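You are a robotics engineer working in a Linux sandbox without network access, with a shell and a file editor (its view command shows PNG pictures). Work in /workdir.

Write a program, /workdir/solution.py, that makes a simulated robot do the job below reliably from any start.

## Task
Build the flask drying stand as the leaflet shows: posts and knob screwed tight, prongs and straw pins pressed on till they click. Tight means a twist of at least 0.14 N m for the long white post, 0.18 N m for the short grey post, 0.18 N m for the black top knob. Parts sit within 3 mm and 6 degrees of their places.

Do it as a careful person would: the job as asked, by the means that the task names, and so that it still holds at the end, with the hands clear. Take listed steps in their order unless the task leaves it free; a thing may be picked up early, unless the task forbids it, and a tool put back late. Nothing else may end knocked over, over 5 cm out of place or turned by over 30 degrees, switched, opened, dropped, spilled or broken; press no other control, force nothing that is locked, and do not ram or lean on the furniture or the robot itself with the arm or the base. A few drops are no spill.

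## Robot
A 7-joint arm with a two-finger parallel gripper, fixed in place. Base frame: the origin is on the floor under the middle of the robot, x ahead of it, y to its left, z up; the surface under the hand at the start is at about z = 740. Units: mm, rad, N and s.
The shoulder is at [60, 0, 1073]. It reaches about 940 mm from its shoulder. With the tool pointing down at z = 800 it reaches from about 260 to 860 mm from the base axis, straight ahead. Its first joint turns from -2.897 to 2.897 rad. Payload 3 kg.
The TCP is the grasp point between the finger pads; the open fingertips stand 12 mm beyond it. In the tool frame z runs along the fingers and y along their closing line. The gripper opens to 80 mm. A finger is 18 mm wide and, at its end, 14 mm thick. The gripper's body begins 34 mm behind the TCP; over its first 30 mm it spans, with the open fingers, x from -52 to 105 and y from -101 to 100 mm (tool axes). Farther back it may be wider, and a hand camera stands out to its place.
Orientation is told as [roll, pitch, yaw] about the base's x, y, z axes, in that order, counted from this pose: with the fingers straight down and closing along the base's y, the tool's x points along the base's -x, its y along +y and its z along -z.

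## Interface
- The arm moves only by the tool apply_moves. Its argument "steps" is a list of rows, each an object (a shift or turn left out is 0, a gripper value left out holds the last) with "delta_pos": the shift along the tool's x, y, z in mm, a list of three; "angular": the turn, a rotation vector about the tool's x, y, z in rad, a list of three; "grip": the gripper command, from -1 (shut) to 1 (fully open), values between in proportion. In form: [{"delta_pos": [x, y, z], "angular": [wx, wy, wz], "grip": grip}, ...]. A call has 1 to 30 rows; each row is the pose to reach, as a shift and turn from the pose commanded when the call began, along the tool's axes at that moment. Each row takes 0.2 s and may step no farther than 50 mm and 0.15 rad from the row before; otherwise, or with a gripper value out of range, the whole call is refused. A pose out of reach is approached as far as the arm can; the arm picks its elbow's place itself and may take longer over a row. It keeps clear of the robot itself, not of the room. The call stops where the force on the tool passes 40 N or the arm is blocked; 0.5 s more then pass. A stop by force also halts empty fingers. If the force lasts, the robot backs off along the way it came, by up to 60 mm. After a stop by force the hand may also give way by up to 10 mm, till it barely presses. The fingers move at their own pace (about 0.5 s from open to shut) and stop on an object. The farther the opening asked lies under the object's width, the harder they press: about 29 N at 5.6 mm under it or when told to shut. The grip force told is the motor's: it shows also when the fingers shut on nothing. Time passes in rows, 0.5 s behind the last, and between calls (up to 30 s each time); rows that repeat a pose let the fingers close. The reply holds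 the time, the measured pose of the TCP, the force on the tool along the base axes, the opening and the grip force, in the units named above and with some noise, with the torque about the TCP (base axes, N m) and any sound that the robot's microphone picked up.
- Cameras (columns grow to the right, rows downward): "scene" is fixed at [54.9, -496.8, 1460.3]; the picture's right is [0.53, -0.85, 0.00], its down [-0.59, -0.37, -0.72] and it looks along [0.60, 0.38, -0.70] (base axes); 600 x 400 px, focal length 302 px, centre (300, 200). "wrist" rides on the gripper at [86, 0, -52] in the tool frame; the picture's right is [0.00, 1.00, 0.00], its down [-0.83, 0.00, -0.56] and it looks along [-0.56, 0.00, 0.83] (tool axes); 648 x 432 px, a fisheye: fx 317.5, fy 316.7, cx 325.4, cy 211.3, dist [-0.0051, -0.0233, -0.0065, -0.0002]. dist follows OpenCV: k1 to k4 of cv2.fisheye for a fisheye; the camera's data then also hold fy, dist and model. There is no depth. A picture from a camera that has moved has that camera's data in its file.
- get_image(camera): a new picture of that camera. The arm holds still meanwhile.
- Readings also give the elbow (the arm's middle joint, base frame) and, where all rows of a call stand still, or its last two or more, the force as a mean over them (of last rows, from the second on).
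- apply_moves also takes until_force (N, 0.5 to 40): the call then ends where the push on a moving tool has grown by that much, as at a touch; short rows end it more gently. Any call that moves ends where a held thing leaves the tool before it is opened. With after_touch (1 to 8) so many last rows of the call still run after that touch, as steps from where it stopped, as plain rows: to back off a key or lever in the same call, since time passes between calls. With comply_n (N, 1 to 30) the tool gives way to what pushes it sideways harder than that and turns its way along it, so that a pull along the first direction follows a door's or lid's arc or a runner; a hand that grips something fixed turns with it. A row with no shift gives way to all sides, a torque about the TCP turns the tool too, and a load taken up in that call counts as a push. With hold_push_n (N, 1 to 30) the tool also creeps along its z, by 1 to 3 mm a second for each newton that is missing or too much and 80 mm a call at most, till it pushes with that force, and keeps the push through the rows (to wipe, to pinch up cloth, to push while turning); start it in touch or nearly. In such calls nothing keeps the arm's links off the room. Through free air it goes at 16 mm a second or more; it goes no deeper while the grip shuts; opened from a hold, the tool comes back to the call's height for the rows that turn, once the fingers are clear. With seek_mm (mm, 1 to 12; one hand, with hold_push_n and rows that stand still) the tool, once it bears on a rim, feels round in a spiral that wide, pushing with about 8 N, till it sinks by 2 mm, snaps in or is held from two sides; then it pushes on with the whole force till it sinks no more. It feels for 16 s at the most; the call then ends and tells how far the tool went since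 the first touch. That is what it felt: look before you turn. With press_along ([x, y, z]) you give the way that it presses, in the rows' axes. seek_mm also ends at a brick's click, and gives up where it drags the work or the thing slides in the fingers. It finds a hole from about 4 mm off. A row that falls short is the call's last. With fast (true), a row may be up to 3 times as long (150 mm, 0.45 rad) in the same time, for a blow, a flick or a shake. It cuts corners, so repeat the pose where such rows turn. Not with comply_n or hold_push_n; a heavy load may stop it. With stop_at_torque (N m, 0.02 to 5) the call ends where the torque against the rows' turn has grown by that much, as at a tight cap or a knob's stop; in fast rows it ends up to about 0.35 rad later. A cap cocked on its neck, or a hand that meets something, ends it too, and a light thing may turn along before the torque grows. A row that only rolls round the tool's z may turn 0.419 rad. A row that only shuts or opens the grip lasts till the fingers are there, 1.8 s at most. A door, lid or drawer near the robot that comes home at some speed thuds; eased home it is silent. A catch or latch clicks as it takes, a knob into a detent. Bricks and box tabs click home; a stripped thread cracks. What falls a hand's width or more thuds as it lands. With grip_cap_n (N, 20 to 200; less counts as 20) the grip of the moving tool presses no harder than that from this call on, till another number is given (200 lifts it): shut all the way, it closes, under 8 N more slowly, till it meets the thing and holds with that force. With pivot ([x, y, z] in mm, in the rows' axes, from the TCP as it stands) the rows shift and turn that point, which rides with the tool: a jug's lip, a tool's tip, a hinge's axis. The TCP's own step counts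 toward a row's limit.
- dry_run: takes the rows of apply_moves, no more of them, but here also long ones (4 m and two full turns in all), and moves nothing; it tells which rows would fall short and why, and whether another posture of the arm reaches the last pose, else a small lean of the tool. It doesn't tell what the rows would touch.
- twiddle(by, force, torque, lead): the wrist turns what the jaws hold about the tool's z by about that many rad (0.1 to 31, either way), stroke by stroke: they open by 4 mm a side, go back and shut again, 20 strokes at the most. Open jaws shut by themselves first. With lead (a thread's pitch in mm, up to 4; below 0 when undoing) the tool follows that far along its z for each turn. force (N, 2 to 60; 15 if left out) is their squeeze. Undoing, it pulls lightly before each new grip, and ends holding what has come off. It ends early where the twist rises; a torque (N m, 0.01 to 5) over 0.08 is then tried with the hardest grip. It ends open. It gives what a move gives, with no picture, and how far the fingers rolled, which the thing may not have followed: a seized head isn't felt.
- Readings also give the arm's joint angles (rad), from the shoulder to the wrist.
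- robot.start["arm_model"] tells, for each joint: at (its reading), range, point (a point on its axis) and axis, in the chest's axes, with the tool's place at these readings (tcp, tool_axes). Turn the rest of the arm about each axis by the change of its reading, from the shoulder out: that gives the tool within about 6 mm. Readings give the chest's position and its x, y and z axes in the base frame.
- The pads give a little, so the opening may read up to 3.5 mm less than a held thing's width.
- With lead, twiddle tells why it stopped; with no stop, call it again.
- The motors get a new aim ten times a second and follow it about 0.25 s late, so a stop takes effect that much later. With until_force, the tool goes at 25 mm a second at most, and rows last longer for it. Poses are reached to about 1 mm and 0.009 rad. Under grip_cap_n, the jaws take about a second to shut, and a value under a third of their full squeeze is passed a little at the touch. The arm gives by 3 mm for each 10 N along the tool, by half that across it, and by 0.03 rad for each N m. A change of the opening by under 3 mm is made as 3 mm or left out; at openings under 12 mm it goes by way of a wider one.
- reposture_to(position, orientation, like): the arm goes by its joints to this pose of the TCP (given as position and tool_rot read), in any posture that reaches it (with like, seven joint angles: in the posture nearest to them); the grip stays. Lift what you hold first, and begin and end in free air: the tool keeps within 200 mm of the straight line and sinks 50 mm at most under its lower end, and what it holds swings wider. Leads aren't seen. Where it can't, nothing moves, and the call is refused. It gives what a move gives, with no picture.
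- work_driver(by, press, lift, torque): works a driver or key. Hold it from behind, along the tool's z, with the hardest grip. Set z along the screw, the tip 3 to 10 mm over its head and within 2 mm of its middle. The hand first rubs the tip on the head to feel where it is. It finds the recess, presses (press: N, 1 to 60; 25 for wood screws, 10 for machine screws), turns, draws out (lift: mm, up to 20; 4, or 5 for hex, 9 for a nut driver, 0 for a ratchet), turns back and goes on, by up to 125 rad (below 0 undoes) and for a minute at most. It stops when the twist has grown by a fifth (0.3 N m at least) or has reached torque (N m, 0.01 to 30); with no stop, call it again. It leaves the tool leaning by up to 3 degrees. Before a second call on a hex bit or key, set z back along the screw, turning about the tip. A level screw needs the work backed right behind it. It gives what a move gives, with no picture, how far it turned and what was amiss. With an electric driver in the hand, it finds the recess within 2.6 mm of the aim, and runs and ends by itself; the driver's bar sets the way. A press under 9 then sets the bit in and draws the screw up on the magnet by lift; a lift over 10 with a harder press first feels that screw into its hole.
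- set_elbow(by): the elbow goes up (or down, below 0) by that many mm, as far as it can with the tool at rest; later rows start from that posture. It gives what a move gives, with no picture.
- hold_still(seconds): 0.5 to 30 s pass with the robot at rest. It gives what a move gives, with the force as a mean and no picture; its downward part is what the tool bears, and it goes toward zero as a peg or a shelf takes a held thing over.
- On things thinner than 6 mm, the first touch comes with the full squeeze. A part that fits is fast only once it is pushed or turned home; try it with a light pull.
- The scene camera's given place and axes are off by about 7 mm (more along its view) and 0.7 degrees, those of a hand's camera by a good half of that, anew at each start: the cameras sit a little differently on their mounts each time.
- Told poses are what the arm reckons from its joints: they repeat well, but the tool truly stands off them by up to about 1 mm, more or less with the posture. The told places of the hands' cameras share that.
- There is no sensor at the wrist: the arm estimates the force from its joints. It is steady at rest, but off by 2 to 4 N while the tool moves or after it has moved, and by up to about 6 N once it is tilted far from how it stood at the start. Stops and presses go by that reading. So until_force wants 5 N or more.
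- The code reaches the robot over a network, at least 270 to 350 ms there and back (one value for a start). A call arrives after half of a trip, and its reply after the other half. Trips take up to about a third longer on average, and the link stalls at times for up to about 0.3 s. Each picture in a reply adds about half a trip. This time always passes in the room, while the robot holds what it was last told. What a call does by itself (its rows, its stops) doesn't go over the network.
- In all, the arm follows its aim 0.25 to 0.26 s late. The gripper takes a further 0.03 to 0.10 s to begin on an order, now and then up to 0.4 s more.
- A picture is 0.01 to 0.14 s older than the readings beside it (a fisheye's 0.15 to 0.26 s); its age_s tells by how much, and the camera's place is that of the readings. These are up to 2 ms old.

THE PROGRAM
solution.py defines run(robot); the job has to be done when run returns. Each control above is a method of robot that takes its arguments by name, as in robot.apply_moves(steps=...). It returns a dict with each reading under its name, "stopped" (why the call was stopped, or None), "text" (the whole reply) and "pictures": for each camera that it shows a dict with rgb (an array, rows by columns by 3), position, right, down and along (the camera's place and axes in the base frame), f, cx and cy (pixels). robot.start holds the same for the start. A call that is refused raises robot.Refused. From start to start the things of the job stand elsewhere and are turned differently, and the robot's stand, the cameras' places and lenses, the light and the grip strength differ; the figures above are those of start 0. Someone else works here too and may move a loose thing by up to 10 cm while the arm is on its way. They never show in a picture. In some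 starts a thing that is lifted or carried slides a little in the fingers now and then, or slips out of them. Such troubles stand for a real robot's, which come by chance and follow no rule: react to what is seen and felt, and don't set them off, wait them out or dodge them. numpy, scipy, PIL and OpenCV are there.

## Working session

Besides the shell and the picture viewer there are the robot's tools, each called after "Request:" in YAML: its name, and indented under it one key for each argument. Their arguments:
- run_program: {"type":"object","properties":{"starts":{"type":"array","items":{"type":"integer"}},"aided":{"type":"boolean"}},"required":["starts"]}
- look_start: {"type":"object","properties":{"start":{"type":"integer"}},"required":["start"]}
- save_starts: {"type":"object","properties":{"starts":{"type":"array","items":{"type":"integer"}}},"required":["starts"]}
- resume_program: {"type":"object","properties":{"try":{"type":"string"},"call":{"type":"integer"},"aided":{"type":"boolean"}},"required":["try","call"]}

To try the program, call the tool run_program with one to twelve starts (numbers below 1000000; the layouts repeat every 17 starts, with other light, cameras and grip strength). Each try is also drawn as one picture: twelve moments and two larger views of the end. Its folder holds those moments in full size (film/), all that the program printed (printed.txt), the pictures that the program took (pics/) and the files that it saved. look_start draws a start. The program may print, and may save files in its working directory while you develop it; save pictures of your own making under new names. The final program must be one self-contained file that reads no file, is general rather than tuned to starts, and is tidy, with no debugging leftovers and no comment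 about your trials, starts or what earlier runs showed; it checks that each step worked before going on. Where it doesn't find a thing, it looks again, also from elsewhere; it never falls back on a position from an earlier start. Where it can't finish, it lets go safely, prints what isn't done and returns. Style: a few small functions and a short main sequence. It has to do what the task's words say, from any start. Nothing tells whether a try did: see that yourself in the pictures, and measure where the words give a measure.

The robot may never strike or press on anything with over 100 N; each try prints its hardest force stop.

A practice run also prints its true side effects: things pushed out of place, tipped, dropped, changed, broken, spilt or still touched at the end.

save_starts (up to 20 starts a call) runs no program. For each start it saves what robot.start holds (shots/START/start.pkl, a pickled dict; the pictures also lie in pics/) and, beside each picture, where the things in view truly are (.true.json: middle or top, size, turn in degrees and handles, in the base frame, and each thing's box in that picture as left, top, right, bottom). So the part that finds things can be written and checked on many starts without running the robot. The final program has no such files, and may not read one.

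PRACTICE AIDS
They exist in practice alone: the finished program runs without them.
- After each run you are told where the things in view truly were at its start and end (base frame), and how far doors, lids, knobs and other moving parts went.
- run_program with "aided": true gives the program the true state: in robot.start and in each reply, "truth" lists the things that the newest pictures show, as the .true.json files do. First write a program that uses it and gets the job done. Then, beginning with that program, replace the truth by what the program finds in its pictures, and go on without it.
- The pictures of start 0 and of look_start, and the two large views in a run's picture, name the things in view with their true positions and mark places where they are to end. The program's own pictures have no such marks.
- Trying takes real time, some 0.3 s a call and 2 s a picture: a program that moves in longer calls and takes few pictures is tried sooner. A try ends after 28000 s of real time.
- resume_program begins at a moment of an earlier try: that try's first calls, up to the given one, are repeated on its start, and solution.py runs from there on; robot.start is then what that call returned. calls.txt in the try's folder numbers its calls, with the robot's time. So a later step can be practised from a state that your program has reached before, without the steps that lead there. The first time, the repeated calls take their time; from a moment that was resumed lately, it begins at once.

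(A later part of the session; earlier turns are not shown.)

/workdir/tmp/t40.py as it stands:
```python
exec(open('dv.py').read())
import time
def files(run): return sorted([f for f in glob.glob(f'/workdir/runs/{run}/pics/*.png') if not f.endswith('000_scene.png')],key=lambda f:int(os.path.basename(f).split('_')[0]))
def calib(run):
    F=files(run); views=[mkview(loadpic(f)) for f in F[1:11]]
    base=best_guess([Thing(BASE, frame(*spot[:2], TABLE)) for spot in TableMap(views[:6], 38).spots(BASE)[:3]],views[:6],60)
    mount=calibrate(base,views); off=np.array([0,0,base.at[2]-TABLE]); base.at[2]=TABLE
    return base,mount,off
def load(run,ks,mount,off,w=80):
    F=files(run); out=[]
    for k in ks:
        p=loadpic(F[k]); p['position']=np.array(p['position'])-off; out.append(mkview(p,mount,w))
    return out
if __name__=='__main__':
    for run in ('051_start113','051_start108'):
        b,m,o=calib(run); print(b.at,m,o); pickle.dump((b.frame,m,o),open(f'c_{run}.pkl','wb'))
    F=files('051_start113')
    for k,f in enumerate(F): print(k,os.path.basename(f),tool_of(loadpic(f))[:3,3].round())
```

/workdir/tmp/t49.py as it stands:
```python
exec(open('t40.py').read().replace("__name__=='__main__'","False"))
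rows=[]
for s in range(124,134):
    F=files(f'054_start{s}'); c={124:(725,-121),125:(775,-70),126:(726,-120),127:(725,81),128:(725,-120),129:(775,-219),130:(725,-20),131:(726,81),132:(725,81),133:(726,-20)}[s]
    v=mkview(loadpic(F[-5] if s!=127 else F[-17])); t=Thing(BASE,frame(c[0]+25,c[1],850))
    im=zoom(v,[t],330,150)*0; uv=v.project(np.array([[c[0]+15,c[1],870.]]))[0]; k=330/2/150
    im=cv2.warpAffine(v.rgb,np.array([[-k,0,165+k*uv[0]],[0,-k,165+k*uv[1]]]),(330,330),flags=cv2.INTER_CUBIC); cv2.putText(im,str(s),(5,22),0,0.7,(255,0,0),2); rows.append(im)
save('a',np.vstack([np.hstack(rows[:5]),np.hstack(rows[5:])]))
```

View /workdir/tmp/a.png

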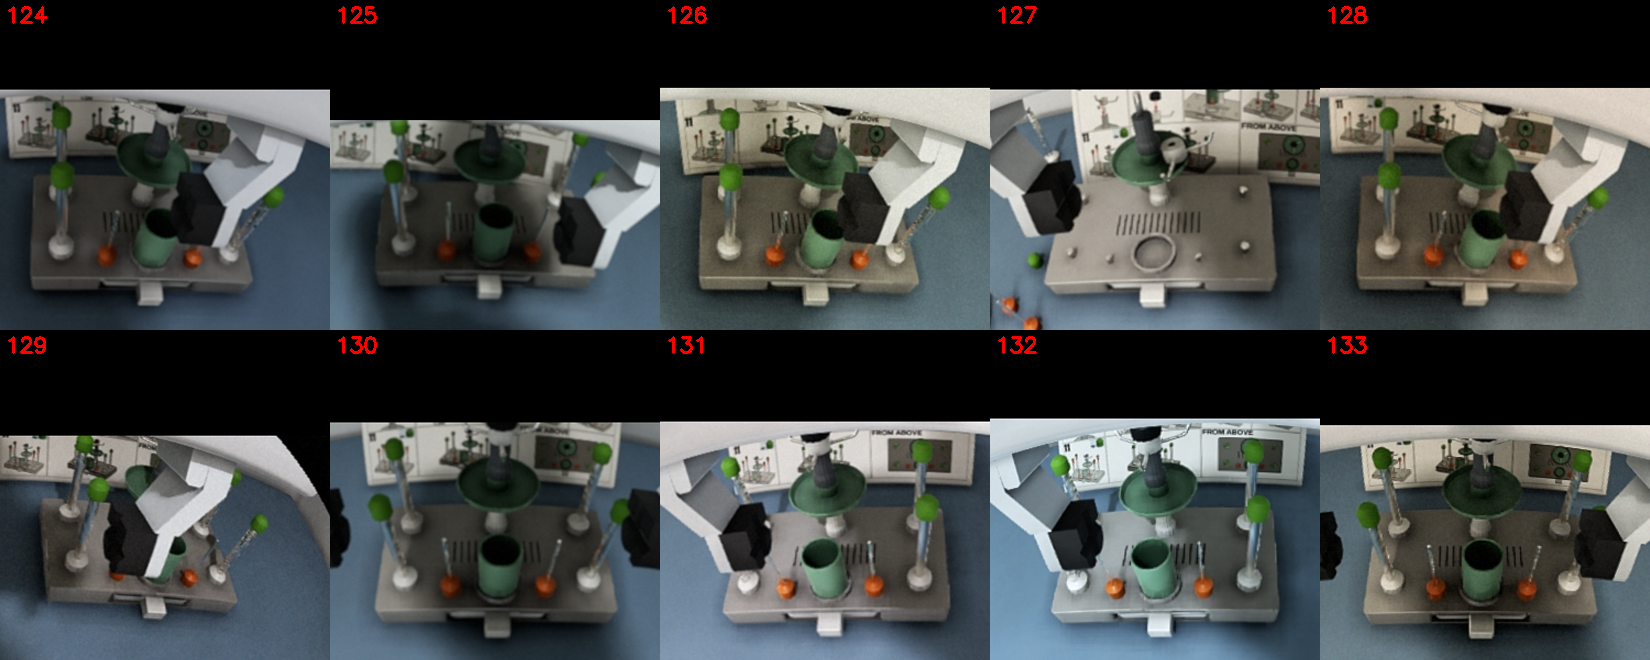

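View /workdir/runs/054_start127/film.png

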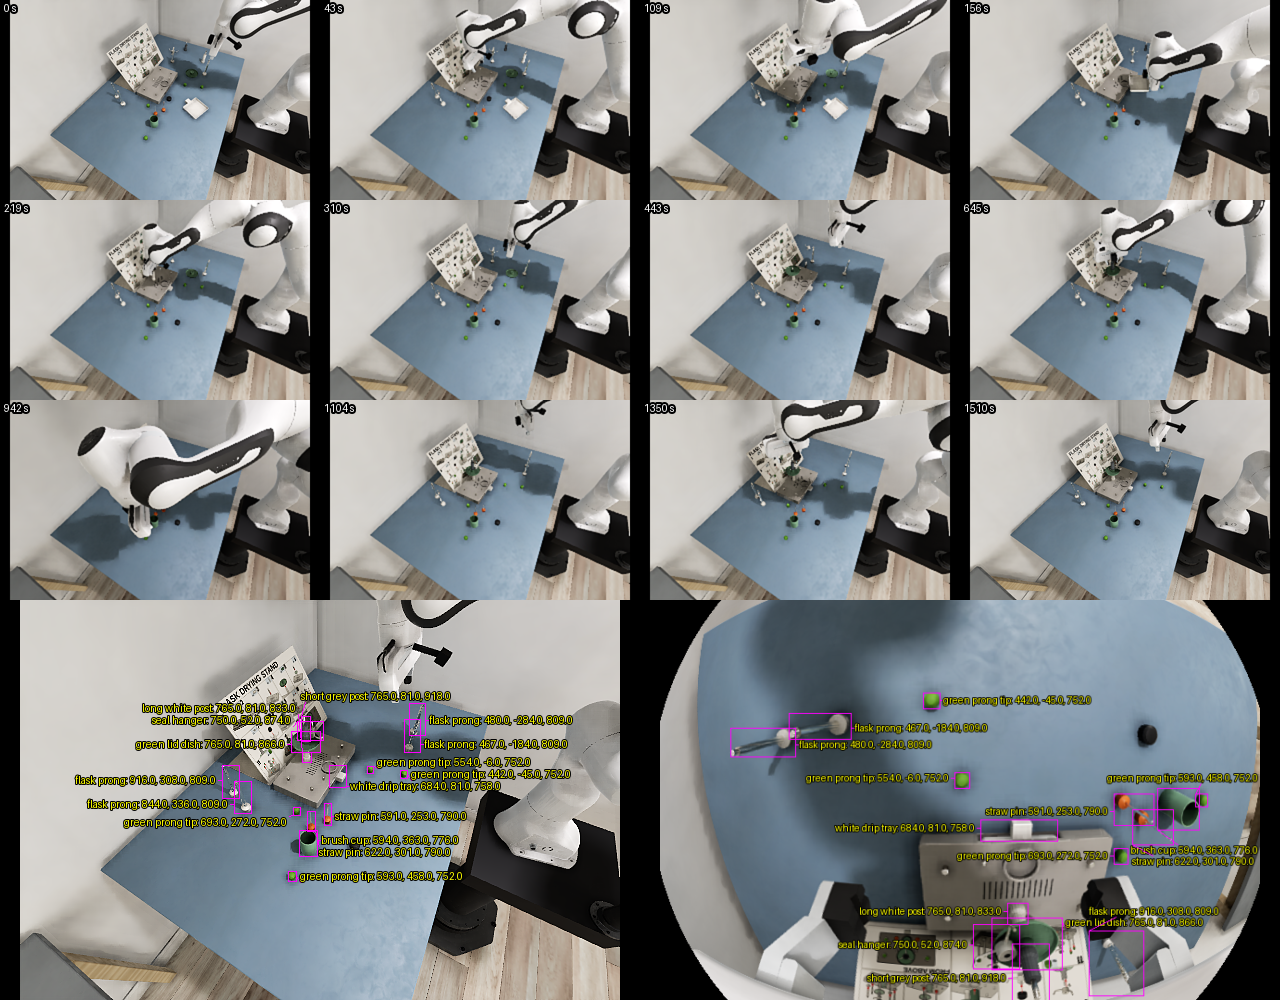

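```bash
cd /workdir/tmp; sed -i 's/F\[-5\] if s!=127 else F\[-17\]/F[-2] if s not in (124,126,128,129) else F[-3]/' t49.py; timeout 60 python t49.py
```

```text
(no output)
```

View /workdir/tmp/a.png

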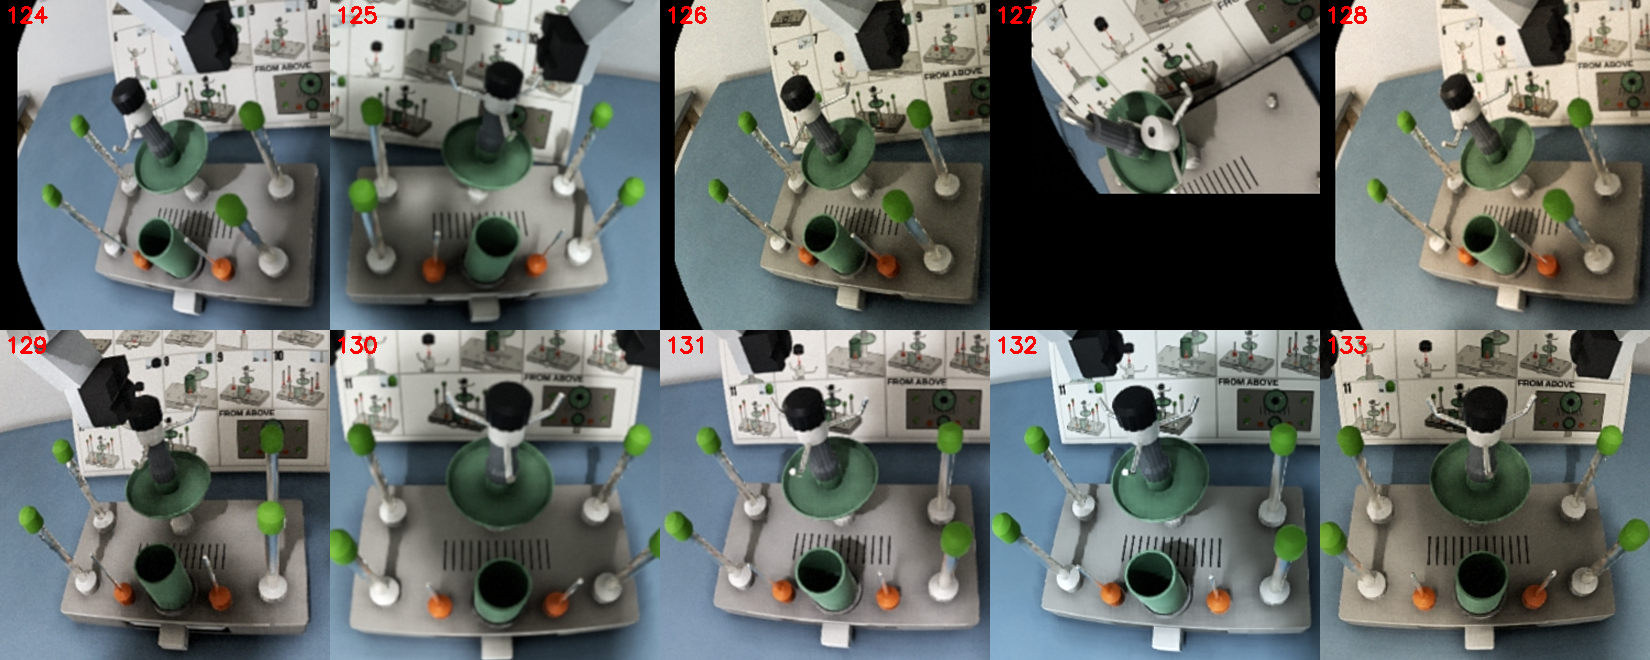

